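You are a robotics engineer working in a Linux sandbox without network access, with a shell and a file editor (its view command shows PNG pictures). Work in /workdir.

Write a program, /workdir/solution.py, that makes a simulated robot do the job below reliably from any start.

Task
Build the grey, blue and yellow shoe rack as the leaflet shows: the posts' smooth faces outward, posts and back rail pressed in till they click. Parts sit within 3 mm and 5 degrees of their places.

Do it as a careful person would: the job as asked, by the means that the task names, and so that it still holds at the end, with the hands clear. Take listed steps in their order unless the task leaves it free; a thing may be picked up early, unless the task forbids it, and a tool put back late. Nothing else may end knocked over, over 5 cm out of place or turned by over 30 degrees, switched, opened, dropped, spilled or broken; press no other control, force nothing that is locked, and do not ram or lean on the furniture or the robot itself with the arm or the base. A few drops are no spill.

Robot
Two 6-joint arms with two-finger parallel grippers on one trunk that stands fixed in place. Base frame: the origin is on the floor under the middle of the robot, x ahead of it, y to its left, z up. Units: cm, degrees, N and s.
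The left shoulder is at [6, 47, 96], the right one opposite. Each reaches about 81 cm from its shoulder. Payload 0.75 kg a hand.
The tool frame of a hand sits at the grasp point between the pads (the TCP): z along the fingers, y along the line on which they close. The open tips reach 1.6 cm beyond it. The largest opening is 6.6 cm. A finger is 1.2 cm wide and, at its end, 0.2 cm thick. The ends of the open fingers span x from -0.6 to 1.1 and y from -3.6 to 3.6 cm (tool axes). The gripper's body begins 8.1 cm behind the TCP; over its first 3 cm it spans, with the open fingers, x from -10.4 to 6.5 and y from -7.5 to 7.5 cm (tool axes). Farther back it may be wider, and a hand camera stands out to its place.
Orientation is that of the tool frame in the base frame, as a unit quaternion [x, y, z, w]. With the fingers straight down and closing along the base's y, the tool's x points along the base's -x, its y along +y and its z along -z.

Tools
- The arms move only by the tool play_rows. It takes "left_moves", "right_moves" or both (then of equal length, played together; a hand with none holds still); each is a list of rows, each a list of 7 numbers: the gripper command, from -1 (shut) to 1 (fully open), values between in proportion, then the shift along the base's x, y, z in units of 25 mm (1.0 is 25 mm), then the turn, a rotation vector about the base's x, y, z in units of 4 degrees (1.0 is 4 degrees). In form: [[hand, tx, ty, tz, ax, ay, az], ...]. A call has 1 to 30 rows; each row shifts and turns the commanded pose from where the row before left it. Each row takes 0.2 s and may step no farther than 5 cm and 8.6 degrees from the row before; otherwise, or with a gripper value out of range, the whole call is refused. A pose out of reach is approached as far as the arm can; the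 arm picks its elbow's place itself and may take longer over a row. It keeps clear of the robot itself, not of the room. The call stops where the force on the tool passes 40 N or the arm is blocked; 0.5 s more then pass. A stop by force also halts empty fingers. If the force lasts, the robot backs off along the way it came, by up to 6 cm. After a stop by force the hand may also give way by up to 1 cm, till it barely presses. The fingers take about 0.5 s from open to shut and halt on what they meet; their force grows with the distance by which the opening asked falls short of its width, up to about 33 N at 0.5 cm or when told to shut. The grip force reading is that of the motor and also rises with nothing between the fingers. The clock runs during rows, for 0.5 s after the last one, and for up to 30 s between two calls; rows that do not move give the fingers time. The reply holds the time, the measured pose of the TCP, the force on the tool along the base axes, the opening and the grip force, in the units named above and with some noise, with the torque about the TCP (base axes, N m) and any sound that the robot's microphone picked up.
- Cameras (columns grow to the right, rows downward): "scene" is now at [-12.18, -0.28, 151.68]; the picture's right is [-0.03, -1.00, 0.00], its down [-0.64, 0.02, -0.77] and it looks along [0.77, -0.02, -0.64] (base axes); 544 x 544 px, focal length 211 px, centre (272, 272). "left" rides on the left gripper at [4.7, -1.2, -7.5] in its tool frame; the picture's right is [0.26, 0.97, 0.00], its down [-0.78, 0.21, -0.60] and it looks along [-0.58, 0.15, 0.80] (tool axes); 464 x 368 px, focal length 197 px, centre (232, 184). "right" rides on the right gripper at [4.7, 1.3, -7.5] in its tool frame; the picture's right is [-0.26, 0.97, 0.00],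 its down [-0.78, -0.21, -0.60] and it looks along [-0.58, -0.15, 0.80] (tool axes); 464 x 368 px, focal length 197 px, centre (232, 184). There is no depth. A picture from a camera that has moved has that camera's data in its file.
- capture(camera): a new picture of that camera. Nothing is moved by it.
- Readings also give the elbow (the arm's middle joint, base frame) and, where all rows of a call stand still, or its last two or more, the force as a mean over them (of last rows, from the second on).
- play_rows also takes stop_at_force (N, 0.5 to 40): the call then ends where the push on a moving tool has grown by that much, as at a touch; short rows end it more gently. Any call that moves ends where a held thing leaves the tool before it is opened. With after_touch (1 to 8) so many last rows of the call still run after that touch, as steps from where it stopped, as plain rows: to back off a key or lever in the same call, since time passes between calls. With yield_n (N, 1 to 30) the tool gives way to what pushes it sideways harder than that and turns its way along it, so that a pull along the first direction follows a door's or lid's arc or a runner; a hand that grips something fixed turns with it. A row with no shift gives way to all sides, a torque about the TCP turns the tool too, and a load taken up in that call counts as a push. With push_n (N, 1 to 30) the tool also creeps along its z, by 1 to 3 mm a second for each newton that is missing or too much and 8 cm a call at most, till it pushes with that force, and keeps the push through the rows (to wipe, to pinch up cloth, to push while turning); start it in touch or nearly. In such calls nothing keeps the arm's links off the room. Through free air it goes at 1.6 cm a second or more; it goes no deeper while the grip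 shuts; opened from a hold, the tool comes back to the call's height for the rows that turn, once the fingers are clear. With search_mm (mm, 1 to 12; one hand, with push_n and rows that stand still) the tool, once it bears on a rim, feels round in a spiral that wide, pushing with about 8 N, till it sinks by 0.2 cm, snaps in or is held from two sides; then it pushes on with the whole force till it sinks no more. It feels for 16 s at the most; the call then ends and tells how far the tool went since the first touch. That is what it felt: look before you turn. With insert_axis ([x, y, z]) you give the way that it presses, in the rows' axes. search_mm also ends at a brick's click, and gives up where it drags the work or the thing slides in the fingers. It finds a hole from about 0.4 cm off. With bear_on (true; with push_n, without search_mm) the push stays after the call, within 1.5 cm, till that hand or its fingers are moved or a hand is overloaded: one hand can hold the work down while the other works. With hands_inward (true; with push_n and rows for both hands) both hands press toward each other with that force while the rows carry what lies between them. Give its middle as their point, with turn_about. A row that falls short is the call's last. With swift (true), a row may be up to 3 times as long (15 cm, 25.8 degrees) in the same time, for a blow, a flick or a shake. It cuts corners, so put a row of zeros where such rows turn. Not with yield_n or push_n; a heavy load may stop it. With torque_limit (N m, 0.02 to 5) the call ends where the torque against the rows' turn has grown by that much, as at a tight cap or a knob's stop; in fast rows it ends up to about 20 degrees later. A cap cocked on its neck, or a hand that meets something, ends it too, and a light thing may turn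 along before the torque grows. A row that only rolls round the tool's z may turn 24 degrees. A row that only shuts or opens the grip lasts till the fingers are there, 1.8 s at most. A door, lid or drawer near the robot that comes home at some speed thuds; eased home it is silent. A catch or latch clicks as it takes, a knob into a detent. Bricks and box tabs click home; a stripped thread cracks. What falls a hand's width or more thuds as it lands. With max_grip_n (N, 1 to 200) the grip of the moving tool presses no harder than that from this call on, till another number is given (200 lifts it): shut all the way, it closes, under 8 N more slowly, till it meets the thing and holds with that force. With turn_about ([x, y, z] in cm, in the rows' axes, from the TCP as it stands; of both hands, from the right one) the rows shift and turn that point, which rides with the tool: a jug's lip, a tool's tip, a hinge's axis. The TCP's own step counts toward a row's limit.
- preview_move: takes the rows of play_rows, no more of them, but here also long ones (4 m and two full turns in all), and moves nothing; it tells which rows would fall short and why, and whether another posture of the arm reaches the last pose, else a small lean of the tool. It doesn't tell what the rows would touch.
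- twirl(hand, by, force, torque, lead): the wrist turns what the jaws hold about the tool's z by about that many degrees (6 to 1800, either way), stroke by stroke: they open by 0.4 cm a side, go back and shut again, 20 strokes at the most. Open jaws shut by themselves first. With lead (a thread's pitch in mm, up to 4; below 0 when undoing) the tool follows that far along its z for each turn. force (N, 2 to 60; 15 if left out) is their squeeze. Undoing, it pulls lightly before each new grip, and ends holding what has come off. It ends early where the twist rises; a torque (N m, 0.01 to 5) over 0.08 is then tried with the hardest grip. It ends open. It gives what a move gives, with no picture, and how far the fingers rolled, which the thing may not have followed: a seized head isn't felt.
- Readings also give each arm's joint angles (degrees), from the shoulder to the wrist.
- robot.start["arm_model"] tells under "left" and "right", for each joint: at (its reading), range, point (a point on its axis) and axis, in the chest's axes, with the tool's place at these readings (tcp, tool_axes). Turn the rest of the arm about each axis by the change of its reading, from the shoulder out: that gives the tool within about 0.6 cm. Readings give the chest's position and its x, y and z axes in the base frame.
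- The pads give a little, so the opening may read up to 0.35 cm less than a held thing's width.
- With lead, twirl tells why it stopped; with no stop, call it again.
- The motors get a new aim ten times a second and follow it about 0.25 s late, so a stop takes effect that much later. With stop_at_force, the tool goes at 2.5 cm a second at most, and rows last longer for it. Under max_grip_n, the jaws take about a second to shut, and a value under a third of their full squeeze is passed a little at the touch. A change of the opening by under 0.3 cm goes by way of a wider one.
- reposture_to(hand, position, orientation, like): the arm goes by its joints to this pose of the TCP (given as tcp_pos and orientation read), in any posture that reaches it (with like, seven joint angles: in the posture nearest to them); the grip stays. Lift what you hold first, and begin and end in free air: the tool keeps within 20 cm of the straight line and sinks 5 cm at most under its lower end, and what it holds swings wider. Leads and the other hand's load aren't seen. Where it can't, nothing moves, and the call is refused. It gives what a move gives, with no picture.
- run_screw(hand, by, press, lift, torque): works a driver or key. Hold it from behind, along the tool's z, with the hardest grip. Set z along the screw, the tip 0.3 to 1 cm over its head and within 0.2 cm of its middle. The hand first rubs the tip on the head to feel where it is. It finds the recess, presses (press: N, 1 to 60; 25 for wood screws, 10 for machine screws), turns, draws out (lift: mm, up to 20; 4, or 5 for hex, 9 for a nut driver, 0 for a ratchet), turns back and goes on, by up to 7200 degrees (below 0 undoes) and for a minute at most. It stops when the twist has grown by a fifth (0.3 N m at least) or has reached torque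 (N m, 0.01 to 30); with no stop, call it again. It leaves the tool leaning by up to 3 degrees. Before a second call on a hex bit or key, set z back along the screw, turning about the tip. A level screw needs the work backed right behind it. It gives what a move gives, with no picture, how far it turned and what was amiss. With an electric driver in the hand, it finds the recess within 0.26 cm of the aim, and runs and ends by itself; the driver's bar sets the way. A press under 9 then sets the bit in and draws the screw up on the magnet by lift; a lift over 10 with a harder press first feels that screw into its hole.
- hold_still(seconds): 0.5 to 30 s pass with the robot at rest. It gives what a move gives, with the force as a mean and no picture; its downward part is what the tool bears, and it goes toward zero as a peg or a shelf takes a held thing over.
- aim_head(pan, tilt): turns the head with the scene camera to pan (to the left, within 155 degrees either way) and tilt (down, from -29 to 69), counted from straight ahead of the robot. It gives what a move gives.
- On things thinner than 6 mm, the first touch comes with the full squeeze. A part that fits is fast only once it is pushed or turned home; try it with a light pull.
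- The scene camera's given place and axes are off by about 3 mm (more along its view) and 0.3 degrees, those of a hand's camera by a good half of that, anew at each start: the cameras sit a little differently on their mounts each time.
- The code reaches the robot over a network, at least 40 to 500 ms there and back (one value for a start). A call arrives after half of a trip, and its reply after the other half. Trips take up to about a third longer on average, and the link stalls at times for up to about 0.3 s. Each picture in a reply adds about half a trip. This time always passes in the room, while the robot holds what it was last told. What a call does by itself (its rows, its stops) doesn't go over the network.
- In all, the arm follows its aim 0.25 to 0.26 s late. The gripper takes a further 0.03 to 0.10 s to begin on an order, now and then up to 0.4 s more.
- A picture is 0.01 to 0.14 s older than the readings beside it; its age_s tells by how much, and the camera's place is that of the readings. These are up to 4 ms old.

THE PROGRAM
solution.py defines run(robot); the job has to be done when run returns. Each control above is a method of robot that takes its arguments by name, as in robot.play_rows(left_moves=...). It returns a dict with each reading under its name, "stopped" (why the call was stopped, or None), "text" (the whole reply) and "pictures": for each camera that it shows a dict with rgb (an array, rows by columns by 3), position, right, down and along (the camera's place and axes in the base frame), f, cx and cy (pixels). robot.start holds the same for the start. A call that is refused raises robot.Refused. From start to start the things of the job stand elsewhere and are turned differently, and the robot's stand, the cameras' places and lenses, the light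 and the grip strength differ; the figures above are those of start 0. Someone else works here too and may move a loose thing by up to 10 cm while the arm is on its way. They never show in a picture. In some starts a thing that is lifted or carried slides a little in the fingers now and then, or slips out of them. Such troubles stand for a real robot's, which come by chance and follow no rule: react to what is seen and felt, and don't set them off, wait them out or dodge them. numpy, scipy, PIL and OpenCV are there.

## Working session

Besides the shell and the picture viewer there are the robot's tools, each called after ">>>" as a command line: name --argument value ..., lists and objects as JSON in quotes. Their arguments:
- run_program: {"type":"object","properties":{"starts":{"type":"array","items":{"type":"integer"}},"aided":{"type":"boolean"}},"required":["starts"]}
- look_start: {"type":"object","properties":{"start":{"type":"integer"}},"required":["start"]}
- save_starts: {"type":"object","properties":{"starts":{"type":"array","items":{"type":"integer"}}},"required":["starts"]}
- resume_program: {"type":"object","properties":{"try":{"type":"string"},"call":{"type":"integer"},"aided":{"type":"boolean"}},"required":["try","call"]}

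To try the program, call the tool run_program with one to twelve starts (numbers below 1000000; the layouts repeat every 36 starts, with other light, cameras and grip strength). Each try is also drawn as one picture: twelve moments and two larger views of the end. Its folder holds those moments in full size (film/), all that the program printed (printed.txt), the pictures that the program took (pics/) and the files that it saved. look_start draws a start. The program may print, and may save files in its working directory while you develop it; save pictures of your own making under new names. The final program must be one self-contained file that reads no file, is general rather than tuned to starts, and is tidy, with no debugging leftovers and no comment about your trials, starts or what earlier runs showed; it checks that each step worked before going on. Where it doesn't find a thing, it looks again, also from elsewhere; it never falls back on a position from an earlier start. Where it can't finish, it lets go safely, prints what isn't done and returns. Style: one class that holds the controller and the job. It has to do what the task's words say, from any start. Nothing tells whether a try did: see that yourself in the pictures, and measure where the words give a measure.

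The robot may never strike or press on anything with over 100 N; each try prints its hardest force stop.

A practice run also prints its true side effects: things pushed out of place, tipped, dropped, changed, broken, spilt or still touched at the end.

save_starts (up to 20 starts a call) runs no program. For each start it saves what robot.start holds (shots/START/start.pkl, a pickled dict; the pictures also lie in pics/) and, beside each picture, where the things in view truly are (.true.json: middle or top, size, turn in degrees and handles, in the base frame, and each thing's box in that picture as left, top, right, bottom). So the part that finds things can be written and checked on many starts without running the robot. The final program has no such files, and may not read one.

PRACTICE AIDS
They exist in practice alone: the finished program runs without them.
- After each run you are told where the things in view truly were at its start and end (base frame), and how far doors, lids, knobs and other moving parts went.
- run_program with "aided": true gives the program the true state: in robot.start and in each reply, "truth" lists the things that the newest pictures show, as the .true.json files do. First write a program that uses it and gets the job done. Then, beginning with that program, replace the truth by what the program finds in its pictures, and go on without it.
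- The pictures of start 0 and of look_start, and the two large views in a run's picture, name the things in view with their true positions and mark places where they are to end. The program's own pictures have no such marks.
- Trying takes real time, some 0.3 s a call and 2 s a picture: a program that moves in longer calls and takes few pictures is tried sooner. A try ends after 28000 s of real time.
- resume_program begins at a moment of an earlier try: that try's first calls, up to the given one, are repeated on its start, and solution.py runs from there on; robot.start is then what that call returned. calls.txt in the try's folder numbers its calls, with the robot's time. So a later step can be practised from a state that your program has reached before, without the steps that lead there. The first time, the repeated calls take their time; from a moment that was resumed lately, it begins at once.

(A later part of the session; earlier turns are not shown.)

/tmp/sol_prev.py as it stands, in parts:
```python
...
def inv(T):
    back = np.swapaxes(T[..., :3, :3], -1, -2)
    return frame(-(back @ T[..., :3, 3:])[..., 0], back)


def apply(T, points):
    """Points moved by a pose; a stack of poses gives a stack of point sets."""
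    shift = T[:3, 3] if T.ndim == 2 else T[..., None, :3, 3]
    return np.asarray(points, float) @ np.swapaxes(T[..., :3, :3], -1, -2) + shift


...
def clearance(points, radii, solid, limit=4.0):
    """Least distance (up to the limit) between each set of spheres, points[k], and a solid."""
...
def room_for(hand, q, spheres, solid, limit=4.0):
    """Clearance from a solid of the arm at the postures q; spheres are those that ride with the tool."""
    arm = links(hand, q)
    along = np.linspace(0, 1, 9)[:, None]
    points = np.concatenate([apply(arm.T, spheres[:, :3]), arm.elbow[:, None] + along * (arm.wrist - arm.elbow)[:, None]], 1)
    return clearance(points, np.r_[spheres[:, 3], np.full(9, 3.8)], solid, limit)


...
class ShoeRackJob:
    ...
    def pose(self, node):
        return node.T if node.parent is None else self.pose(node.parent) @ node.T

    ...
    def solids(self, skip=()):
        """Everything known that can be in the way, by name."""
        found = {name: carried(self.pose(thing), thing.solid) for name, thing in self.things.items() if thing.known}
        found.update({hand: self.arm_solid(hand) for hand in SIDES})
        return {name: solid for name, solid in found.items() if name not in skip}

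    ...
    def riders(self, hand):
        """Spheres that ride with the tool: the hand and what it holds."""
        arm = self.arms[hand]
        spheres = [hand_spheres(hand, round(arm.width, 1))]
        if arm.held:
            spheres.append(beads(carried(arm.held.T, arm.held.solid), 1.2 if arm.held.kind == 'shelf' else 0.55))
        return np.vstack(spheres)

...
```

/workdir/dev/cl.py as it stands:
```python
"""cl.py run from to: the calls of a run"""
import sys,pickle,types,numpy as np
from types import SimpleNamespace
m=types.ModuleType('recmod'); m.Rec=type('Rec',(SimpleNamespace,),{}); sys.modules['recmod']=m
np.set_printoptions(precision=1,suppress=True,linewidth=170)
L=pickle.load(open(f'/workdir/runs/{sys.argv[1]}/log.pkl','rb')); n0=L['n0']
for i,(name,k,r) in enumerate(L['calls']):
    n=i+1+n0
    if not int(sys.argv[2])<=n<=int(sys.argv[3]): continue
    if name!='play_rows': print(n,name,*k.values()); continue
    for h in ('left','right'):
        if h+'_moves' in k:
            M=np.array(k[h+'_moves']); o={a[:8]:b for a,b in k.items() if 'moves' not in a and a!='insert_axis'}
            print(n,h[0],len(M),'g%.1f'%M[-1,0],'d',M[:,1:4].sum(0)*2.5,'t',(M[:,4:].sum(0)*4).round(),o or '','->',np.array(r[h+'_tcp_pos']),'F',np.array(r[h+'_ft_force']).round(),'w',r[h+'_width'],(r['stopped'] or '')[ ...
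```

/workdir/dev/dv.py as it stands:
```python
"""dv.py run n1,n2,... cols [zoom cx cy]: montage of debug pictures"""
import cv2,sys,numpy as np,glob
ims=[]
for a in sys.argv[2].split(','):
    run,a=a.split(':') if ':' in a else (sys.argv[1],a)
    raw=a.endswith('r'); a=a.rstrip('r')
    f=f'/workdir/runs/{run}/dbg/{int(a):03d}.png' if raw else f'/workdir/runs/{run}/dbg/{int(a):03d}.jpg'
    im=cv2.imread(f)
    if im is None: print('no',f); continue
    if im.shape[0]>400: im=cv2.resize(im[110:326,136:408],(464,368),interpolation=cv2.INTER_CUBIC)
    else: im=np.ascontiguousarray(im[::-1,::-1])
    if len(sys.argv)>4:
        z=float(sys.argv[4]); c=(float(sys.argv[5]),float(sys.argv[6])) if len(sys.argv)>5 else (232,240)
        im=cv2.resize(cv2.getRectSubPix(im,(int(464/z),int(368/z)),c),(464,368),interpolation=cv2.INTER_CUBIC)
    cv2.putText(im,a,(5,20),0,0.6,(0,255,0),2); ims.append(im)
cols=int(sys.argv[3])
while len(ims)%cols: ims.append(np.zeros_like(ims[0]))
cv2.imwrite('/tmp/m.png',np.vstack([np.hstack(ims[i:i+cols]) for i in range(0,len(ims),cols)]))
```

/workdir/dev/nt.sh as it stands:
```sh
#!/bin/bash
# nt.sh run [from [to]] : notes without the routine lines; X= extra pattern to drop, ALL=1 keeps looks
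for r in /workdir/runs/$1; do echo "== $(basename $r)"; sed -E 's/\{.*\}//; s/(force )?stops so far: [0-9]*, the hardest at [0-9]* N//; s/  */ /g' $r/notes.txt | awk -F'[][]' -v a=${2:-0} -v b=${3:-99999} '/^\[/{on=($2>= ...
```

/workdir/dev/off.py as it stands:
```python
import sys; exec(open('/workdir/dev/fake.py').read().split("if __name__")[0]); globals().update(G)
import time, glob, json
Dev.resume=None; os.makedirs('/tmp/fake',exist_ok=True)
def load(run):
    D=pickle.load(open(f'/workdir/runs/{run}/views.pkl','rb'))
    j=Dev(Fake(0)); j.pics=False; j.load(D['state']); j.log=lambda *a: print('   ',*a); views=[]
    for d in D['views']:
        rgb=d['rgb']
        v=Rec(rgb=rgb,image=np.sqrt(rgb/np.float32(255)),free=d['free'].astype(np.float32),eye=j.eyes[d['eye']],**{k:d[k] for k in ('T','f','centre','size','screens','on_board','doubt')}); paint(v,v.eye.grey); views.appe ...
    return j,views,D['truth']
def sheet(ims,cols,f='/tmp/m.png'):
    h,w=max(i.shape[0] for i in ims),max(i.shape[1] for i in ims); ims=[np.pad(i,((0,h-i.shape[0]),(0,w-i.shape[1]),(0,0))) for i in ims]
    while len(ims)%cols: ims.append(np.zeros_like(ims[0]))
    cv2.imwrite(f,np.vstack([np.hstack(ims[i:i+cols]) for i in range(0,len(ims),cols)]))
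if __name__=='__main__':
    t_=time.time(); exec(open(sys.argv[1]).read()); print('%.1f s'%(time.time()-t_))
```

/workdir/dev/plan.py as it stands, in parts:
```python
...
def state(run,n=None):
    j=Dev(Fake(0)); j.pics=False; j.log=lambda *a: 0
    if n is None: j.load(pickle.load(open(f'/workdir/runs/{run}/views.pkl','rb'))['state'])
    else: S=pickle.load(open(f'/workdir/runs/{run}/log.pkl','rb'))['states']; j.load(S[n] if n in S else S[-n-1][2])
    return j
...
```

```bash
cd /workdir; cat src/j_find.py src/k_base.py
```

```text
    # ------------------------------------------------------------ finding loose parts

    def top_shelf(self):
        return max((thing for thing in self.rack() if thing.kind == 'shelf'), key=lambda shelf: self.pose(shelf)[2, 3])

    def evidence(self, view, colour):
        """Per pixel, how much speaks for (to 1) or against (to -1) an unknown part of that colour."""
        kit = np.maximum.reduce([view.colours[name] for name in ('grey', 'blue', 'yellow')])
        value = 1.3 * view.colours[colour] + 0.7 * kit - 1
        (alike, unlike), shelf = np.zeros((2, *value.shape), np.uint8), self.top_shelf()
        for thing in self.things.values():
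            if thing.known:
                (alike if thing.colour == colour else unlike)[silhouette(view, thing.shape, self.pose(thing)) > 0] = 1
        value[cv2.dilate(alike, np.ones((5, 5))) > 0] = 0
        # Against its own colour, on the table or on a shelf, a part shows only by its shading.
        shade = cv2.GaussianBlur(view.image[..., 1], (0, 0), 1) + 0.02
        odd = lambda level: 1.6 * cv2.dilate(ramp(np.abs(shade / level - 1), 0.04, 0.09), np.ones((3, 3))) * view.colours[colour] - 0.6
        if colour == 'grey':
            level = cv2.medianBlur((240 * cv2.dilate(shade, np.ones((9, 9)))).astype(np.uint8), 41) / np.float32(240)
            bare = (cv2.dilate(alike, np.ones((5, 5))) == 0) & (cv2.erode(unlike, np.ones((3, 3))) == 0)
            value[bare] = np.minimum(value, odd(np.maximum(level - 0.04, shade)))[bare]
            value = np.minimum(value, 1 - cv2.dilate(view.colours['blue'], np.ones((5, 5))))
        if colour == shelf.colour:
            top = silhouette(view, mesh([block(-11.6, 11.6, -11.8, 11.8, -0.1, 0)]), self.pose(shelf))
            for thing in self.things.values():
                if thing.known and thing.colour == colour and thing is not shelf:
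                    top &= 1 - cv2.dilate(silhouette(view, thing.shape, self.pose(thing)), np.ones((5, 5)))
            top = cv2.erode(top, np.ones((3, 3))) * view.free > 0
            if top.any():
                value[top] = odd(np.median(shade[top]))[top]
        return cv2.dilate(value, np.ones((2, 2) if view.eye.parent is None else (3, 3))) * view.free

    def unexplained(self, views, thing, shunned):
        """Lines above the table along which something of a thing's colour lies that isn't known, the surest first."""
        self.renew(views)
        height = max(17, int(self.pose(self.top_shelf())[2, 3] - TABLE) + 6)
        grid = np.mgrid[-27:42, -84:48, 0:height].transpose(1, 2, 3, 0)
        points, volume = apply(self.board.T, grid.reshape(-1, 3)), np.full(grid.shape[:3], -0.5)
        values = []
        for view in views:
            X = apply(inv(view.T), points)
            uv = pixels(view, X).reshape(len(grid), -1, 2)
            values.append((lookup(self.evidence(view, thing.colour), uv) * inside(view, uv, 1)).reshape(-1) * (X[:, 2] > 5))
        some = np.flatnonzero((sum(np.maximum(value, 0) for value in values) > 0.8) & (points[:, 0] > 22))
        if len(some):
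            some = some[clearance(points[some, None], 0, joined([self.keep_out(), *shunned, *self.solids(SIDES).values()]), 1) > -0.4]
        some = some[np.argsort(-sum(value[some] for value in values))[:4000]]
        if not len(some):
            return []
        values = np.array([value[some] * in_sight(view, points[some]) for view, value in zip(views, values)])
        volume.flat[some] = np.maximum((values + np.minimum(values, 0)).sum(0) / (np.abs(values).sum(0) + 1), -0.5)
        volume, lines = gaussian_filter(volume, 0.5), []
        for slopes in ((0, 12), (30, 50), (72, 85)):
            middle, way, score = best_line(volume, KINDS[thing.kind].length, slopes, self.rng)
            across = unit(np.cross(way, np.cross(EZ + 0.01 * EX, way)))
            lines.append((score, self.board.T @ frame(grid[0, 0, 0] + middle, np.column_stack([across, np.cross(way, across), way]))))
        lines.sort(key=lambda line: -line[0])
        self.log('lines', *['%.2f' % line[0] for line in lines])
        return [spine for score, spine in lines if score > max(0.25, 0.7 * lines[0][0])]

    def clearest(self, views, thing, T, count):
        """The views that show most of a thing at a pose."""
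        points = apply(T, thing.shape.V[::7])
        merits = [in_sight(view, points, [thing.name]).mean() ** 2 / max(norm(view.T[:3, 3] - points.mean(0)), 22) for view in views]
        return [views[k] for k in np.argsort(merits)[::-1][:count]]

    def turned_fits(self, views, thing, spines, flips=(0, 180)):
        """Fits of a long part that lies along the z axis of a spine: either end first, and rolled every way. Best first."""
        back, fits = inv(KINDS[thing.kind].spine), []
        views = self.clearest(views, thing, spines[0] @ back, 4)
        along = lambda T, cov: np.kron(np.eye(2), T[:3, :3]) @ cov @ np.kron(np.eye(2), T[:3, :3].T)
        for spine in spines:
            poses = [spine @ frame(rotation=rot((flip, 0, 0)) @ rot((0, 0, roll))) @ back for flip in flips for roll in range(0, 360, 45)]
            fits += [self.fit(views[:3], thing, T, along(spine, spread((1.0, 0.7, 1.0), (5, 6, 14)))) for T in poses]
        for count, size in ((8, 0.5), (6, 0.25)):
            fits = sorted(fits, key=lambda fit: -fit.support)[:count]
            fits = [self.fit(views, thing, fit.T, along(fit.T @ inv(back), spread(size, (7 * size, 7 * size, 20 * size)))) for fit in fits]
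        for fit in fits:
            ribs, weight = sum(ribs_agree(s.view, thing, s.T) for s in fit.sights) if thing.kind != 'rail' else (0, 0)
            ribs /= max(weight, 0.3)
            fit.merit = fit.support + 0.12 * np.sign(ribs) * ramp(abs(ribs), 0.008, 0.025) - 0.5 * (1 - ramp(fit.painted, 0.1, 0.5))
        distinct = []
        for fit in sorted(fits, key=lambda fit: -fit.merit):
            if all(norm(gap(fit.T, better.T)[1]) > 25 for better in distinct):
                distinct.append(fit)
        return distinct

    def view_near(self, spot, near):
        """A picture of a spot by an empty hand, the nearer one if it can."""
        for hand in sorted(SIDES, key=lambda hand: norm(shoulder(hand) - spot)):
            if not self.arms[hand].held:
                try:
                    if abs(spot[1] - self.arms[other(hand)].T[1, 3]) < 30:
                        self.park(other(hand))
                    return [self.view_of(hand, spot, near)]
                except Trouble:
                    continue
        return []

    def find_shelf(self, shelf, views):
        """Find a loose shelf: near where it was, in its holder, or flat on the posts or the table."""
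        last = self.pose(shelf)
        views += self.view_near(self.centre(shelf), 34) + self.view_near(self.centre(shelf), 34)
        poses = [last, self.board.T @ HOLDERS[shelf.name], frame((0, 0, POST + THICK + 1)) @ self.pose(self.top_shelf())]
        with suppress(Trouble):
            middle = biggest_patch(views[0], shelf.colour, TABLE + 4, (20, -80), (85, 80))
            poses += [upright(*middle, yaw) @ frame(rotation=rot((flip, 0, 0))) for yaw in range(0, 360, 30) for flip in (0, 180)]
        self.renew(views)
        for size in (2.5, 1, 0.4):
            fits = sorted((self.fit(views, shelf, T, spread(size, 4 * size)) for T in poses), key=lambda fit: -fit.support)
            poses = [fit.T for fit in fits[:4]]
        if fits[0].support < 0.55:
            raise Trouble(f'the {shelf.name} is not to be found')
        self.rest(shelf, fits[0].T, spread(0.3, 1.5))

    def find(self, thing, views):
        """Find a loose post or rail by its colour, and fit it to close pictures. Adds the pictures to the views."""
        last, shunned, tried = self.centre(thing), [], []
        grid = [apply(self.board.T, (x, y, 2)) for x in (-12, 4, 20) for y in (-54, -34, -16, 4, 26)]
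        spots = [last, last] + sorted(grid, key=lambda spot: norm(spot - last))
        while spots and len(tried) < 10:
            spines = self.unexplained(views, thing, shunned) if len(views) > 1 else []
            if not spines:
                self.log('nothing', thing.name)
                views += self.view_near(spots.pop(0), 26)
                continue
            spot = spines[0][:3, 3]
            before = sum(norm(spot - earlier) < 5 for earlier in tried)
            tried.append(spot)
            views += self.view_near(spot, 20) + self.view_near(spot, 20)
            spines = [spine for spine in self.unexplained(views, thing, shunned) if norm(spine[:3, 3] - spot) < 9]
            if not spines:
                self.log('vanished', thing.name, spot)
                continue
            best, *rivals = self.turned_fits(views, thing, spines)
            self.log('found', thing.name, apply(inv(self.board.T), spot), *['%.2f/%.2f/%.1f' % (f.support, f.merit, f.painted) for f in [best, *rivals[:2]]])
            if min(best.support, best.merit) > 0.66 - 0.04 * before and all(best.merit - fit.merit > 0.07 - 0.035 * before for fit in rivals):
                self.rest(thing, best.T, spread(0.25, 2.5))
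                return
            if before >= 2:
                shunned.append(boxes((-3, 3, -3, 3, -8, 8), spines[0]))
        raise Trouble(f'the {thing.name} is not to be found')

    # ------------------------------------------------------------ placing the grey shelf

    def base_course(self):
        """Poses by way of which the grey shelf gets to where both arms can build on it; none if it is there already."""
        now, on_board = self.pose(self.base), self.board.T
        home = on_board @ upright(-4, np.clip(-on_board[1, 3], -3, 3), THICK, 90)
        turn, course = gap(now, home)[1], [now]
        if norm(turn) > 11:
            # Only midway between the holders do its corners pass them.
            pivot = apply(on_board, (-4 - np.clip(on_board[0, 3] - 49, 0, 4), 0.3, THICK))
            centred = frame(pivot, now[:3, :3])
            course += [centred] * int(np.any(np.abs(pivot - now[:3, 3]) > (2.5, 1.3, 1)))
            course += [moved(centred, turn=turn * k) for k in np.linspace(0, 1, int(norm(turn) / 15) + 2)[1:]]
        return course[1:] + [home] * int(norm(gap(course[-1], home)[0]) > 2)

    def in_the_way(self):
        """The loose parts that the grey shelf would meet on its course, or that the rack would later make hard to get at."""
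        poses = [self.pose(self.base), *self.base_course()]
        slabs = [carried(between(A, B, k), self.base.solid) for A, B in zip(poses, poses[1:]) for k in (0, 0.3, 0.7, 1)]
        found = []
        for thing in self.loose_parts():
            if norm(gap(inv(self.board.T) @ self.pose(thing), HOLDERS[thing.name])[0]) > 1.5:
                spheres = beads(carried(self.pose(thing), thing.solid))
                room = lambda solid: clearance(spheres[None, :, :3], spheres[:, 3], solid, 6)[0]
                if self.holder(thing) or slabs and room(joined(slabs)) < 1.2 or thing.colour != 'grey' and room(carried(poses[-1], self.base.solid)) < 5:
                    found.append(thing)
        return sorted(found, key=lambda thing: not self.holder(thing))

    def set_aside(self, thing):
        """Lay a loose part down on the bare table beyond the board's right end, where it is easy to take again."""
        count, spine, spheres = 1500, KINDS[thing.kind].spine[:3, :3], beads(thing.solid, 0.55)
        faces = spin(2, 180 * self.rng.integers(2, size=count) + (90 if thing.kind == 'rail' else 0))
        resting = spin(2, self.rng.uniform(0, 360, count)) @ rot((0, 90, 0)) @ faces
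        # It may be let go a little askew, and settles by itself.
        askew = self.rng.normal(size=(count, 2))
        spots = apply(self.board.T, self.rng.uniform((-8, -74, 0), (16, -52, 0), (count, 3)))
        resting, poses = (frame(spots, R @ spine.T) @ frame(-thing.middle) for R in (resting, resting @ spin(2, 20 * askew[:, 0]) @ spin(0, 8 * askew[:, 1])))
        for T in (resting, poses):
            T[:, 2, 3] += TABLE - apply(T, thing.shape.V)[..., 2].min(1)
        others = joined(self.solids([thing.name, *SIDES]).values())
        free = np.flatnonzero(clearance(apply(poses, spheres[:, :3]), spheres[:, 3], others, 5) > 4.5)
        hand = self.fetch(thing, [[frame(1.5 * EZ) @ T] for T in resting[free[:16]]])
        tools, riders = poses[free] @ inv(thing.T), self.riders(hand)
        rise = TABLE - (apply(tools, riders[:, :3])[..., 2] - riders[:, 3]).min(1)
        tools[:, 2, 3] += np.clip(rise, 0, 1.5)
        cost = self.tool_costs(hand, thing, [frame(0.5 * EZ), frame(4 * EZ)], tools, np.full(len(free), grips_of(thing.kind).width[thing.grip]))
        cost += norm(askew[free]) + rise
        cost = {k: cost[k] + self.pick_costs(hand, thing, 0, resting[free[k]])[0].min() for k in np.argsort(cost)[:20]}
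        k = min(cost, key=cost.get)
        if not np.isfinite(cost[k]):
            raise Trouble(f'there is no spot for the {thing.name}')
        self.travel(hand, frame(4 * EZ) @ tools[k])
        self.slide(hand, frame(0.3 * EZ) @ tools[k], 0.5, stop_at_force=10)
        self.rest(thing, resting[free[k]], spread(0.5, 6))
        self.let_go(hand)
        self.confirm(hand, thing)

    def fingertips(self, hand, count=400, lean=45):
        """Random ways to hold the shut hand, tips down, with the lowest point at the origin; and the hand's spheres in each."""
        R = Rotation.from_rotvec(self.rng.uniform(-lean, lean, (count, 3)) * (1, 1, 0), degrees=True).as_matrix() @ np.diag([-1.0, 1, -1])
        R, spheres = R @ spin(2, self.rng.uniform(0, 360, count)), hand_spheres(hand, 0.0)
        points, radii = apply(frame(rotation=R), spheres[:, :3]), spheres[:, 3]
        lowest = (points[..., 2] - radii).argmin(1)
        tips = points[np.arange(count), lowest] - np.outer(radii[lowest], EZ)
        points = points - tips[:, None]
        keep = (points[..., 2] - radii)[:, spheres[:, 2] < -3].min(1) > 1.8
        return frame(-tips, R)[keep], points[keep], radii

    def drag(self, thing, points, shifts, force=4):
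        """Press the shut fingertips on one of some points on top of a resting thing, and draw it along by the first shift that can be made."""
        T = self.pose(thing)
        for count, lean, give, shift in [(*effort, shift) for effort in ((400, 45, 0), (4000, 70, 0.5)) for shift in shifts]:
            way, choices = [frame(step) @ T for step in (3 * EZ, 0.4 * EZ, shift + 0.4 * EZ, shift + 3 * EZ)], []
            for hand in (hand for hand in SIDES if not self.arms[hand].held):
                tools = (frame(np.array(points)[:, None]) @ self.fingertips(hand, count, lean)[0]).reshape(-1, 4, 4)
                cost = self.tool_costs(hand, thing, way, inv(T) @ tools, np.full(len(tools), -OPENING), give) + 3 * (1 + tools[:, 2, 2])
                cost += 0.15 * norm(np.cross(backed(tools, -1.6)[:, :3, 3] - self.centre(thing), unit(shift)))
                choices.append((cost.min(), hand, inv(T) @ tools[cost.argmin()]))
            cost, hand, tool = min(choices, key=lambda choice: choice[0])
            if np.isfinite(cost):
                break
        else:
            raise Trouble(f'the {thing.name} lies where no hand can move it')
        self.log('drag', hand, thing.name, shift, (T @ tool)[:3, 2])
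        self.park(other(hand))
        self.set_grip(hand, 0)
        self.travel(hand, frame(3 * EZ) @ T @ tool)
        self.confirm(hand, thing)
        self.slide(hand, frame(0.3 * EZ) @ self.pose(thing) @ tool, 0.7, stop_at_force=12)
        self.push(hand, self.arms[hand].T, force, 1)
        start = self.arms[hand].T
        self.push(hand, moved(start, shift), force, 0.6)
        self.rest(thing, moved(self.pose(thing), gap(start, self.arms[hand].T)[0] * (0.85, 0.85, 0)), spread(0.03, 0.03))
        self.lift(hand, 6)
        self.unsettle(thing, 3)
        self.confirm(hand, thing)
        self.log('dragged', *gap(T, self.pose(thing)))

    def coax(self, thing):
        """Drag a part that can't be gripped where it lies toward where it can."""
        T, spheres = self.pose(thing), beads(thing.solid, 0.38)
        points, solid = apply(T, spheres[:, :3]), self.obstacles([thing.name, *SIDES])
        room = lambda shift: clearance((points + shift + 0.4 * EZ)[None], spheres[:, 3], solid)[0]
        shifts = [length * rot((0, 0, angle)) @ EX for length in (4, 8, 12) for angle in range(0, 360, 30)]
        shifts = [shift for shift in shifts if all(room(k * shift) > min(room(0), 0.2) - 0.15 for k in (0.2, 0.4, 0.7, 1))]
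        costs = [min(self.pick_costs(hand, thing, 1, frame(shift) @ T)[0].min() for hand in SIDES) + norm(shift) / 6 for shift in shifts]
        tops = [points[np.argmax(points[:, 2] - 3 * norm((points - spot)[:, :2]))] + 0.38 * EZ
                for spot in apply(T @ KINDS[thing.kind].spine, np.outer((-5, -2.5, 0, 2.5, 5), EZ))]
        self.drag(thing, tops, [shifts[k] for k in np.argsort(costs) if np.isfinite(costs[k])])

    def bearings(self, poses, edge, offsets):
        """For each hand, tool poses by which the shut fingertips come to bear on opposite edges of the grey shelf, go with it
        through the poses and leave it; None if the arms can't."""
        options = {}
        for hand, k, along in zip(SIDES, (edge, edge + 2), offsets):
            side, (tools, points, radii) = upright(0, 0, 0, 90 * k), self.fingertips(hand)
            above = np.maximum(points[..., 2] + 0.55 - THICK, 0)
            out = np.where(above < radii, np.sqrt(np.abs(radii ** 2 - above ** 2)) - points[..., 0], -np.inf).max(1)
            tools = side @ frame(np.outer((DEEP if k % 2 else WIDE) + out - 0.45, EX) + (0, along, 0.55 - THICK)) @ tools
            beside = lambda pose, rise: pose @ frame(1.5 * side[:3, 0] + rise * EZ)
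            way = [beside(poses[0], 4), beside(poses[0], 0), *poses, beside(poses[-1], 0), beside(poses[-1], 4)]
            cost = self.tool_costs(hand, self.base, way, tools, np.full(len(tools), -OPENING)) + 3 * (1 + tools[:, 2, 2])
            options[hand] = [np.array(way) @ tools[i] for i in np.argsort(cost)[:8] if np.isfinite(cost[i])]
            if not options[hand]:
                return None
        for i, k in sorted(np.ndindex(len(options['left']), len(options['right'])), key=sum):
            left, right = options['left'][i], options['right'][k]
            if all(room_for('left', joints_for('left', A[None]), hand_spheres('left', 0.0), whole_arm('right', B, 0.0))[0] > 2 for A, B in zip(left, right)):
                return {'left': left, 'right': right}
        return None

    def turn_base(self, ends):
        """Turn the grey shelf between the fingertips of both hands, to the first of the poses that they can get it to."""
        now = self.pose(self.base)
        for end in ends:
            shift, turn = gap(now, end)
            poses = [moved(now, shift * min(3 * k, 1), turn * k) for k in np.linspace(0, 1, 7)]
            offsets = np.sign(turn[2]) * np.array([(6.5, 6.5), (3.5, 3.5), (9, 9), (0, 9), (9, 0)])
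            ways = next(filter(None, (self.bearings(poses, edge, pair) for pair in offsets for edge in range(4))), None)
            if ways:
                break
        else:
            raise Trouble('the grey shelf cannot be taken between the hands')
        self.log('shove', shift, turn[2], {hand: (way[2][:3, 3], way[2][:3, 2]) for hand, way in ways.items()})
        self.park('right')
        for hand, way in ways.items():
            self.set_grip(hand, 0)
            self.travel(hand, way[0])
        for hand in ways:
            self.confirm(hand, self.base)
        if norm(gap(now, self.pose(self.base))[0]) > 1.5:
            return
        ways = {hand: self.pose(self.base) @ inv(now) @ way for hand, way in ways.items()}
        for hand, way in ways.items():
            self.settle(hand, way[0], tries=1)
            self.slide(hand, way[1], 1, stop_at_force=12)
            self.settle(hand, way[1], 0.2, 1)
        counts, rows = [3] + [int(norm(turn) / 18) + 1] * 6 + [2, 3], {}
        for hand, way in ways.items():
            path = [between(A, B, (k + 1) / count) for A, B, count in zip(way[1:], way[2:], counts) for k in range(count)]
            rows[hand] = self.rows_along(hand, joints_for(hand, np.array(path)))
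        longest = max(map(len, rows.values()))
        stopped = self.play({hand: some + some[-1:] * (longest - len(some)) for hand, some in rows.items()})
        self.rest(self.base, between(now, end, 0.5 if stopped else 1), spread((1.2, 1.2, 0.03), (0.03, 0.03, 15 if stopped else 6)))
        self.confirm('scene', self.base)
        self.unsettle(self.base, 1)
        self.confirm('left', self.base)
        self.log('shoved', *gap(end, self.pose(self.base)), stopped)

    def place_base(self):
        """Clear the way for the grey shelf, and slide and turn it to where the rack can be built."""
        for thing in self.in_the_way():
            if self.holder(thing) or self.can_pick(thing, 3, self.pose(thing)):
                self.set_aside(thing)
        for _ in range(14):
            now, course = self.pose(self.base), self.base_course()
            if not course:
                self.base.fitted = True
                return
            shift, turn = gap(now, course[0])
            if norm(turn) < 1 or len(course) == 1 and norm(shift) > 2:
                self.drag(self.base, [now[:3, 3] + k * unit(shift) * (1, 1, 0) for k in (0, 4)], [k * shift * (1, 1, 0) for k in (1, 0.5)])
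            else:
                self.turn_base([pose for pose in course[4::-1] if norm(gap(course[0], pose)[0]) < 0.1])
        raise Trouble('the grey shelf does not get to its place')

    # ------------------------------------------------------------ the job as a whole

    def inspect(self, part):
        """Find out how a part sits in the fingers: it may have slid, swung between the pads, or rolled."""
        arm, grips = part.parent, grips_of(part.kind)
        part.known, part.width = True, arm.width
        views = [self.view_of(other(arm.name), self.centre(part), 23) for _ in range(3)] + [self.anchor(self.snap(arm.name))]
        poses = [moved(self.pose(part), turn=swing * arm.T[:3, 1], about=arm.T[:3, 3]) for swing in range(-60, 61, 15)]
        if part.kind == 'shelf':
            best = max((self.fit(views, part, T, spread(1.5, 6)) for T in poses), key=lambda fit: fit.support)
        else:
            best = self.turned_fits(views, part, [T @ KINDS[part.kind].spine for T in [self.pose(part), *poses]], (0,))[0]
        self.log('inspect', best.support, *gap(self.pose(part), best.T))
        if best.support > 0.5:
            self.put(part, arm, inv(arm.T) @ best.T, spread(0.3, 2))
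            off = part.T @ grips.T
            part.grip = np.argmin(norm(off[:, :3, 3]) + 3 * (1 - off[:, 2, 2]) + 9 * (1 - off[:, 1, 1]) + np.abs(grips.width - arm.width))

    def recover(self):
        """After a mishap get the hands clear, and find again whatever was lost."""
        for hand, arm in self.arms.items():
            if room_for(hand, arm.q[None], self.riders(hand), self.obstacles([hand, arm.held and arm.held.name]))[0] < 1.5:
                if arm.held:
                    self.lift(hand, 3)
                else:
                    self.let_go(hand)
        for hand, arm in self.arms.items():
            if not arm.held:
                self.park(hand)
        self.unsettle(self.base, 1)
        self.unsettle(self.board, 1)
        if not self.base.known:
            self.find_base(self.snap('scene'))
        for thing in self.things.values():
            if not thing.known and self.holder(thing):
                self.inspect(thing)
            elif not thing.known:
                self.unseen = TABLE + 12
                try:
                    (self.find_shelf if thing.kind == 'shelf' else self.find)(thing, [self.anchor(self.snap('scene'))])
                finally:
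                    self.unseen = TABLE

    def persist(self, step, done, recover=True):
        """Take a step till it is done, recovering from what goes wrong on the way."""
        mishaps, shaken = 0, False
        while shaken or not done():
            try:
                if shaken:
                    self.recover()
                    shaken = False
                else:
                    step()
            except (Trouble, self.robot.Refused) as trouble:
                self.log('TROUBLE', trouble)
                mishaps, shaken = mishaps + 1, recover
                if mishaps >= 10:
                    raise Trouble(str(trouble)) from trouble

    def build(self):
        """Build the rack in the leaflet's order."""
        self.persist(self.place_base, lambda: self.base.fitted)
        below = self.base
        for colour, above in (('grey', 'blue shelf'), ('blue', 'yellow shelf')):
            for kind, site in (('corner post', corner_site), ('side post', side_site)):
                posts = [self.things[f'{colour} {kind} {k}'] for k in (1, 2)]
                self.persist(lambda: self.mount(posts, [site(1), site(-1)], below), lambda: all(post.fitted for post in posts))
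            shelf = self.things[above]
            self.persist(lambda: self.lay_shelf(shelf, below), lambda: shelf.fitted)
            below = shelf
        rail = self.things['yellow rail']
        self.persist(lambda: self.mount([rail], [frame((0, DEEP, 0))], below), lambda: rail.fitted)

    def review(self):
        """Look at the finished rack from both sides. Gives the parts that aren't seen to be in their places."""
        parts = self.rack()
        points, seen = np.array([self.centre(part) for part in parts]), set()
        for hand in SIDES:
            self.park(hand)
        for near, hand in product((34, 48), SIDES):
            self.travel(hand, self.viewpoint(hand, points, [], near, 0.7 * unit(points.mean(0) - self.arms[hand].T[:3, 3]), steep=0.25))
            seen |= {s.body for s, *_ in self.look(hand, *parts) if s.count >= 15 and s.support >= 0.5}
        return [part.name for part in parts if part not in seen]

    def stand_clear(self):
        """Put down whatever is still held, and take the hands away."""
        for hand, arm in self.arms.items():
            for step in (lambda: arm.held and arm.held.kind != 'shelf' and self.set_aside(arm.held),
                         lambda: arm.held and self.lower(hand), lambda: self.park(hand)):
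                with suppress(Trouble, self.robot.Refused):
                    step()

    def lower(self, hand):
        """Lower what a hand holds onto whatever is below it, and let go."""
        arm = self.arms[hand]
        part, spheres, solid = arm.held, self.riders(hand), self.obstacles([hand, arm.held.name])
        drops = np.arange(0, 60, 0.5)
        room = room_for(hand, joints_for(hand, frame(np.outer(-drops, EZ)) @ arm.T), spheres, solid)
        self.slide(hand, moved(arm.T, -drops[np.argmax(room < 0.1)] * EZ), stop_at_force=10)
        self.attach(part, self.board)
        self.let_go(hand)

    def work(self):
        """Do the job, or as much of it as can be done."""
        try:
            self.persist(self.survey, lambda: self.unseen == TABLE, recover=False)
            self.build()
        except Trouble as trouble:
            left = [thing.name for thing in self.things.values() if not thing.fitted and thing is not self.board]
            print(f'Not finished, since {trouble}. Not in place: {", ".join(left)}.')
            self.stand_clear()
            return
        with suppress(Trouble, self.robot.Refused):
            unsure = self.review()
            print(f'The rack is built, but these are not seen in place: {", ".join(unsure)}.' if unsure else 'The rack is built.')
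```

```bash
cd /workdir; W=200 dev/nt.sh 037_start17 495 535; echo; grep -n "stopped" runs/037_start17/notes.txt | cut -c1-260 | head; echo; W=200 dev/nt.sh 037_start23 345 372
```

```text
== 037_start17
[495] spiral [0. 0. 0.] [-0.02 0.01 0.05 0.08] [-0.15 -0.04]
[498] released [-0. -0. -0.04 -0.04] [0.02 0.08]
[498] MARK mount yellow rail
[503] take right yellow rail [12.1 -3.1 3.2] [ 0. 0.3 -0.9] 0.8 at [ 53. -30. 79.] [ 0.3 0. -0.9]
[508] width 0.82
[513] noway [ 26. 40. 117.] [ 19. -24. 92. 1. 112. 21.] 
[513] noway [ 35. -5. 117.] [ 80. 35. 57. -93. 77. -0.] 
[513] TROUBLE no way for the left arm
[513] MARK recover
[513] MARK mount yellow rail
[515] noway [ 26. 40. 117.] [ 19. -24. 92. 1. 112. 21.] 
[515] noway [ 37. -1. 118.] [ 77. 32. 64. -98. 82. -19.] 
[515] TROUBLE no way for the left arm
[515] MARK recover
[515] MARK mount yellow rail
[517] noway [ 26. 40. 117.] [ 18. -24. 92. 1. 112. 21.] 
[517] noway [ 34. -14. 115.] [ 78. 40. 63. -126. 60. 29.] 
[517] TROUBLE no way for the left arm
[517] MARK recover
[517] MARK mount yellow rail
[519] noway [ 26. 40. 117.] [ 18. -24. 92. 1. 112. 21.] 
[519] noway [ 32. -5. 116.] [ 83. 27. 74. -98. 71. -17.] 
[519] TROUBLE no way for the left arm
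[519] MARK recover
[519] MARK mount yellow rail
[524] take left yellow rail [ 4. -0.4 1.8] [0. 0. 1.] 0.8 at [ 40. 9. 117.] [ 0. -0.9 -0.5]
[530] width 0.62

22:[45] play right {'stop_at_force': 12} stopped in row 1 (right hand): the force on the tool changed by as much as was asked; the commanded pose now lies on the row's line, as far along as the tool got
29:[61] play right {} stops so far: 1, the hardest at 41 N | stopped in row 4 (right hand): the force on the tool passed its limit at 41 N (the readings are from after the stop); the commanded pose is now the measured one
30:[62] play right {'stop_at_force': 12} stops so far: 1, the hardest at 41 N | stopped in row 3 (right hand): the force on the tool changed by as much as was asked; the commanded pose now lies on the row's line, as far along as the tool got

== 037_start23
[351] landed 1 [-0.07 -0.06 -0. ]
[357] MARK mount blue side post 1
[357] drag right grey shelf [-3. 1.5 0. ] [ 0.1 0.18 -0.98]
[360] TROUBLE the right arm was stopped: stopped in row 9 (right hand): the held thing left the tool; the commanded pose is now the measured one
[360] MARK recover
[363] MARK mount blue side post 1
[363] drag right grey shelf [-3. 1.5 0. ] [ 0.08 0.18 -0.98]
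[372] dragged [-0.98 0.71 0. ] [0. 0. 0.88]
```

```bash
cd /workdir; ALL=1 W=260 dev/nt.sh 037_start17 509 516; python3 dev/cl.py 037_start17 56 64; python3 dev/cl.py 037_start23 352 362; ALL=1 W=200 dev/nt.sh 037_start17 50 66
```

```text
== 037_start17
[510] look right yellow rail n129 s0.79 d[0.5, -0.1, -0.2, -0.3, -1.8, -3.3]
[513] noway [ 26. 40. 117.] [ 19. -24. 92. 1. 112. 21.] 
[513] noway [ 35. -5. 117.] [ 80. 35. 57. -93. 77. -0.] 
[513] TROUBLE no way for the left arm
[513] MARK recover
[513] MARK mount yellow rail
[515] noway [ 26. 40. 117.] [ 19. -24. 92. 1. 112. 21.] 
[515] noway [ 37. -1. 118.] [ 77. 32. 64. -98. 82. -19.] 
[515] TROUBLE no way for the left arm
[515] MARK recover
[515] MARK mount yellow rail
56 capture left
57 capture right
58 l 3 g-1.0 d [ 0.   0.2 -1. ] t [-3.  1.  1.]  -> [39.8 25.4 81.4] F [ 2. -3.  2.] w 0.01  
59 l 7 g-1.0 d [ 0.1 -0.2 -4. ] t [ 0. -0. -1.] {'stop_at_': 12} -> [39.8 25.6 77.3] F [-2.  2.  2.] w 0.01  
60 l 3 g-1.0 d [ 0.  -0.7  0.1] t [-1. -1. -0.]  -> [39.7 25.1 77.1] F [-3.  3.  2.] w 0.01  
61 r 4 g-1.0 d [ 0.5 -1.7 -2.1] t [-2.  0. -2.]  -> [41.4 -6.7 83. ] F [-5. -6.  3.] w 0.0 stopped in row 4 (right hand): the force on the tool passed  
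62 r 9 g-1.0 d [ 0.2 -0.9 -5.9] t [-1.  0. -1.] {'stop_at_': 12} -> [41.4 -6.5 83.1] F [ -6. -10.   0.] w 0.0 stopped in row 3 (right hand): the force on the tool changed 
63 r 7 g-1.0 d [ 0.1 -1.1 -6. ] t [-1.  1. -1.]  -> [41.4 -7.3 77.7] F [-1. -2.  3.] w 0.0  
64 l 22 g-1.0 d [ 7.4 -0.7  5.1] t [ -0.   0. -26.]  -> [46.6 24.5 81.1] F [ 1. -0. -5.] w 0.01  
64 r 22 g-1.0 d [-7.3  2.   4.9] t [ -0.  -0. -27.]  -> [34.1 -6.  80.9] F [-0.  1. -4.] w 0.0  
352 r 8 g-1.0 d [ 0.6  0.5 -0.8] t [-1.  1.  0.] {'push_n': 3} -> [ 55.5 -18.7  99.3] F [2. 2. 5.] w 0.66  
353 r 21 g-1.0 d [-1.3 -1.6  0.7] t [11. -9. -1.] {'push_n': 3} -> [ 54.4 -20.3  99.2] F [6. 4. 6.] w 0.66  
354 r 3 g-1.0 d [0. 0. 0.] t [ 0. -0.  0.] {'push_n': 6} -> [ 54.4 -20.3  99.1] F [6. 5. 8.] w 0.66  snap
355 r 2 g-0.1 d [0. 0. 0.] t [0. 0. 0.]  -> [ 54.5 -20.3  99.2] F [4. 2. 2.] w 2.86  
356 r 5 g-0.1 d [-2.9  0.2  4.8] t [ 0. -1.  1.]  -> [ 51.8 -20.3 102.8] F [8. 5. 1.] w 2.86  
357 capture left
358 l 21 g1.0 d [-30.2  41.1  12.5] t [ 18.  72. 109.]  -> [ 24.   40.1 118.1] F [ 5. -1.  5.] w 6.61  
359 r 2 g-1.0 d [0. 0. 0.] t [0. 0. 0.]  -> [ 51.6 -20.3 102.8] F [9. 6. 3.] w 0.65  
360 r 30 g-1.0 d [-11.3   8.2  12.2] t [-61.   3. 152.]  -> [ 50.9 -21.9  98.7] F [-0. -1.  1.] w 0.0 stopped in row 9 (right hand): the held thing left the tool; 
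361 r 2 g-0.3 d [0. 0. 0.] t [0. 0. 0.]  -> [ 50.9 -21.9  98.7] F [ 1. -0.  0.] w 2.2  
362 r 6 g-0.3 d [-2.1  0.4  5.6] t [ 1. -1.  1.]  -> [ 48.8 -21.7 103.3] F [ 1.  0. -4.] w 2.2  
== 037_start17
[50] look left grey shelf n94 s1.00 d[0.1, 0.0, -0.0, 0.0, -0.0, -0.1]
[50] shoved [ 0.39 -0.17 -0. ] [-0. -0. 0.23] None
[50] shove [-0.4 0.24 0. ] -26.932864469896998 
[56] look left grey shelf n49 s1.00 d[0.0, -0.0, 0.0, -0.0, -0.0, -0.0]
[57] look right grey shelf n14 s1.00 d[-0.0, -0.0, -0.0, -0.0, -0.0, 0.0]
[61] play right | stopped in row 4 (right hand): the force on the tool passed its limit at 41 N (the readings are from after the stop); the commanded pose is now the measured one
[62] play right | stopped in row 3 (right hand): the force on the tool changed by as much as was asked; the commanded pose now lies on the row's line, as far along as the tool got
[65] look scene grey shelf n91 s0.97 d[0.2, -0.1, 0.0, -0.0, 0.0, 7.8]
[66] look left grey shelf n59 s0.98 d[-0.2, -0.1, -0.0, -0.0, -0.0, -0.2]
[66] shoved [ 0. -0.16 0. ] [-0. -0. 7.57] None
[66] drag left grey shelf [-0.01 -3.12 -0. ] [ 0.03 -0.07 -1. ]
```

```bash
cd /workdir; cat dev/plan.py; cat dev/cl.py; python3 dev/cl.py 037_start17 50 57; ls runs/037_start17/ runs/037_start17/dbg | head -40
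```

```text
exec(open('/workdir/dev/off.py').read().split("if __name__=='__main__':\n    t_")[0])
def show(j,th,plan):
    g=grips_of(th.kind); return '%.1f '%plan.cost+' > '.join('%s(%.0f,%.0f,%.0f|%s w%.0f)'%(h[0],*g.T[i][:3,3],' '.join('%.1f'%v for v in g.T[i][:3,2]),g.width[i]) for h,i in [(x.hand,x.grip) for x in plan.steps])
def state(run,n=None):
    j=Dev(Fake(0)); j.pics=False; j.log=lambda *a: 0
    if n is None: j.load(pickle.load(open(f'/workdir/runs/{run}/views.pkl','rb'))['state'])
    else: S=pickle.load(open(f'/workdir/runs/{run}/log.pkl','rb'))['states']; j.load(S[n] if n in S else S[-n-1][2])
    return j
def holders(bx,by):
    j=state('026_start5'); j.board.T=upright(bx,by,74.9)
    for n,T in HOLDERS.items(): j.things[n].T=T
    return j
def goals_for(th,T): return [T,T@leant(KINDS[th.kind].entries[0],.5)] if th.kind!='shelf' else [T,frame(3*EZ)@T]
def sim(j,tag,verbose=False,dx=-4,dy=3,yaw=90):
    W=j.board.T; j.base.T=upright(dx,np.clip(-W[1,3],-dy,dy),1.7,yaw); S=j.pose(j.base); out=[]
    def do(names,sites):
        names=list(names); sites=list(sites)
        while names:
            best=None
            for nm in names:
                for i,T in enumerate(sites):
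                    try: p=j.plan_grips(j.things[nm],goals_for(j.things[nm],T))
                    except Trouble: continue
                    if best is None or p.cost<best[0].cost: best=p,nm,i
            if best is None:
                nm,i=names[0],0; th=j.things[nm]; pick=min(j.pick_costs(h,th,3)[0].min() for h in SIDES); put=min(j.tool_costs(h,th,goals_for(th,sites[0]),grips_of(th.kind).T,grips_of(th.kind).width).min() for h in SIDES)
                out.append(' -%s%s'%('p' if pick>99 else '-','g' if put>99 else '-')); verbose and print(' ',nm,'none')
            else: p,nm,i=best; out.append('%4.1f'%p.cost); verbose and print(' ',nm,(inv(W)@sites[i])[:2,3].round(),show(j,j.things[nm],p))
            j.things[nm].T=inv(W)@sites.pop(i); names.remove(nm)
    for c,nx in (('grey','blue'),('blue','yellow')):
        do([f'{c} corner post {i}' for i in (1,2)],[S@corner_site(s) for s in (1,-1)])
        do([f'{c} side post {i}' for i in (1,2)],[S@side_site(s) for s in (1,-1)])
        S=S@frame((0,0,14.83)); do([nx+' shelf'],[S]); out.append('|')
    do(['yellow rail'],[S@frame((0,DEEP,0))])
    print(tag,W[:2,3].round(0),' '.join(out),flush=True)
if __name__=='__main__':
    t_=time.time(); exec(sys.argv[1]); print('%.1f s'%(time.time()-t_))
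"""cl.py run from to: the calls of a run"""
import sys,pickle,types,numpy as np
from types import SimpleNamespace
m=types.ModuleType('recmod'); m.Rec=type('Rec',(SimpleNamespace,),{}); sys.modules['recmod']=m
np.set_printoptions(precision=1,suppress=True,linewidth=170)
L=pickle.load(open(f'/workdir/runs/{sys.argv[1]}/log.pkl','rb')); n0=L['n0']
for i,(name,k,r) in enumerate(L['calls']):
    n=i+1+n0
    if not int(sys.argv[2])<=n<=int(sys.argv[3]): continue
    if name!='play_rows': print(n,name,*k.values()); continue
    for h in ('left','right'):
        if h+'_moves' in k:
            M=np.array(k[h+'_moves']); o={a[:8]:b for a,b in k.items() if 'moves' not in a and a!='insert_axis'}
            print(n,h[0],len(M),'g%.1f'%M[-1,0],'d',M[:,1:4].sum(0)*2.5,'t',(M[:,4:].sum(0)*4).round(),o or '','->',np.array(r[h+'_tcp_pos']),'F',np.array(r[h+'_ft_force']).round(),'w',r[h+'_width'],(r['stopped'] or '')[:60],r.get('heard') or '')
50 capture left
51 r 20 g-1.0 d [ -1.5 -42.   34.5] t [  6. -10. -41.]  -> [ 25.8 -39.1 117.5] F [4. 3. 5.] w 0.0  
52 l 2 g-1.0 d [0. 0. 0.] t [0. 0. 0.]  -> [57.6  8.3 79.8] F [ 1.  0. -4.] w 0.01  
53 l 20 g-1.0 d [-18.4  17.4  -0. ] t [29. 18. 78.]  -> [39.7 25.1 82.3] F [ 1. -1.  2.] w 0.01  
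54 r 2 g-1.0 d [0. 0. 0.] t [0. 0. 0.]  -> [ 25.7 -39.2 117.4] F [3. 2. 4.] w 0.0  
55 r 24 g-1.0 d [ 16.   32.2 -36.8] t [-24.  -9. 104.]  -> [41.2 -6.6 82.8] F [-6. -3. 23.] w 0.0  
56 capture left
57 capture right
runs/037_start17/:
calls.txt
dbg
film
film.png
log.pkl
notes.txt
pics
printed.txt
solution.py

runs/037_start17/dbg:
006.jpg
006.png
008.jpg
008.png
010.jpg
010.png
012.jpg
012.png
016.jpg
016.png
018.jpg
018.png
020.jpg
020.png
023.jpg
023.png
025.jpg
025.png
029.jpg
029.png
035.jpg
035.png
040.jpg
040.png
041.jpg
041.png
049.jpg
049.png
```

```bash
cd /workdir; python3 dev/plan.py "
j=state('037_start17',57); a=j.arms['right']; sp=j.riders('right')
print(a.T.round(2), a.q.round())
for n,so in j.solids(['right']).items():
    r=room_for('right',a.q[None],sp,so)[0]
    if r<4:
        P=apply(a.T,sp[:,:3]); c=clearance(P[:,None],sp[:,3:],so); k=c.argmin(); print(n,round(float(r),2),sp[k].round(1),P[k].round(1))
"; python3 dev/dv.py 037_start17 57,49,65 3; cat dev/off.py | head -40
```

```text
import sys; exec(open('/workdir/dev/fake.py').read().split("if __name__")[0]); globals().update(G)
import time, glob, json
Dev.resume=None; os.makedirs('/tmp/fake',exist_ok=True)
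def load(run):
    D=pickle.load(open(f'/workdir/runs/{run}/views.pkl','rb'))
    j=Dev(Fake(0)); j.pics=False; j.load(D['state']); j.log=lambda *a: print('   ',*a); views=[]
    for d in D['views']:
        rgb=d['rgb']
        v=Rec(rgb=rgb,image=np.sqrt(rgb/np.float32(255)),free=d['free'].astype(np.float32),eye=j.eyes[d['eye']],**{k:d[k] for k in ('T','f','centre','size','screens','on_board','doubt')}); paint(v,v.eye.grey); views.append(v)
    return j,views,D['truth']
def sheet(ims,cols,f='/tmp/m.png'):
    h,w=max(i.shape[0] for i in ims),max(i.shape[1] for i in ims); ims=[np.pad(i,((0,h-i.shape[0]),(0,w-i.shape[1]),(0,0))) for i in ims]
    while len(ims)%cols: ims.append(np.zeros_like(ims[0]))
    cv2.imwrite(f,np.vstack([np.hstack(ims[i:i+cols]) for i in range(0,len(ims),cols)]))
if __name__=='__main__':
    t_=time.time(); exec(open(sys.argv[1]).read()); print('%.1f s'%(time.time()-t_))Traceback (most recent call last):
  File "/workdir/dev/plan.py", line 37, in <module>
    t_=time.time(); exec(sys.argv[1]); print('%.1f s'%(time.time()-t_))
                    ~~~~^^^^^^^^^^^^^
  File "<string>", line 2, in <module>
  File "/workdir/dev/plan.py", line 7, in state
    else: S=pickle.load(open(f'/workdir/runs/{run}/log.pkl','rb'))['states']; j.load(S[n] if n in S else S[-n-1][2])
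                                                                                                         ~^^^^^^
KeyError: -58
```

View /tmp/m.png

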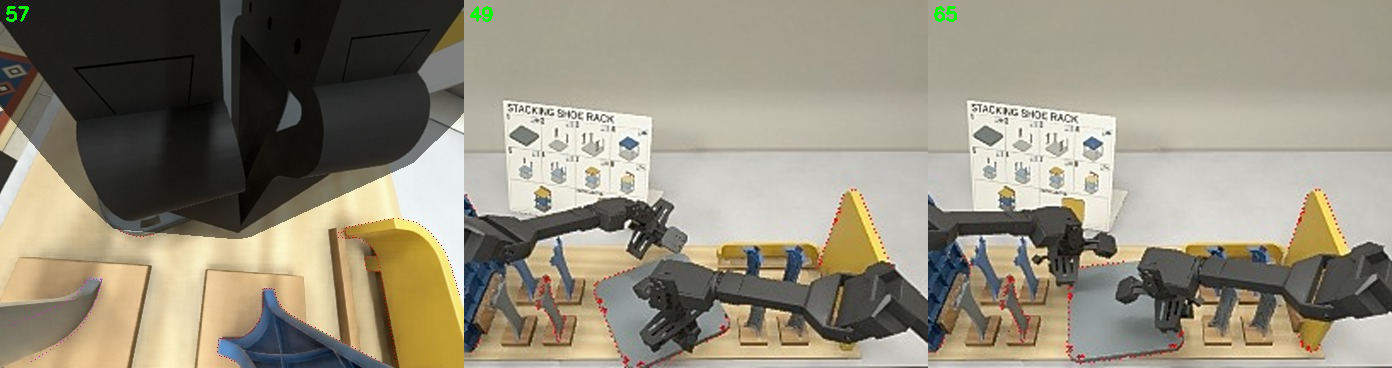

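```bash
cd /workdir; cat > /tmp/q.py <<'E'
j=state('037_start17',56); a=j.arms['right']; sp=j.riders('right')
print(a.T.round(2), a.q.round(), a.terms.round(1))
for n,so in j.solids(['right']).items():
    r=room_for('right',a.q[None],sp,so)[0]
    if r<4:
        P=apply(a.T,sp[:,:3]); c=clearance(P[:,None],sp[:,3:],so); k=c.argmin(); print(n,round(float(r),2),sp[k].round(1),P[k].round(1))
p=j.things['blue corner post 1']; V=apply(inv(a.T)@j.pose(p),p.shape.V); top=V[apply(np.eye(4),p.shape.V)[:,2]>13]; print(top.round(1))
print(j.eyes['right'].T.round(2))
E
python3 dev/plan.py "$(cat /tmp/q.py)"
```

```text
[[ 0.26 -0.94  0.23 41.7 ]
 [-0.91 -0.32 -0.26 -6.27]
 [ 0.31 -0.15 -0.94 82.94]
 [ 0.    0.    0.    1.  ]] [ 56.  50.  58. -20.  78. -46.] [ 0.5  0.1 -0.1 -2.2 -1.1  1.6 -0.   0.   0.   0.   0.   0. ]
grey corner post 1 1.99 [ 0.9  6.1 -9.7  1.6] [34.  -6.5 91.4]
blue corner post 1 3.66 [ 1.6 -1.3 -3.8  1.1] [42.5 -6.4 87.2]
[[ 9.1  1.  -4.4]
 [ 9.5 -0.4 -4. ]
 [ 9.6 -1.1 -3.9]
 [ 9.5 -1.8 -3.8]
 [ 9.3 -2.5 -3.8]
 [ 8.9 -3.  -3.8]
 [ 8.3 -3.5 -3.9]
 [ 7.7 -3.8 -4.1]
 [ 6.3 -4.3 -4.5]
 [ 6.1 -3.6 -4.7]
 [ 7.5 -3.1 -4.3]
 [ 8.  -2.9 -4.2]
 [ 8.3 -2.5 -4.1]
 [ 8.6 -2.1 -4.1]
 [ 8.8 -1.7 -4.1]
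 [ 8.9 -1.2 -4.1]
 [ 8.8 -0.7 -4.2]
 [ 8.4  0.8 -4.6]
 [ 9.3 -1.9 -3.9]
 [ 8.8 -2.9 -3.9]
 [ 8.5 -2.7 -4. ]
 [ 9.  -1.7 -4. ]
 [ 9.7 -2.1 -5.1]
 [ 9.2 -3.  -5.1]
 [ 8.9 -2.9 -5.3]
 [ 9.4 -1.9 -5.2]]
[[-0.26 -0.77 -0.58  4.38]
 [ 0.97 -0.21 -0.15  1.38]
 [-0.   -0.6   0.8  -7.49]
 [ 0.    0.    0.    1.  ]]
0.1 s
```

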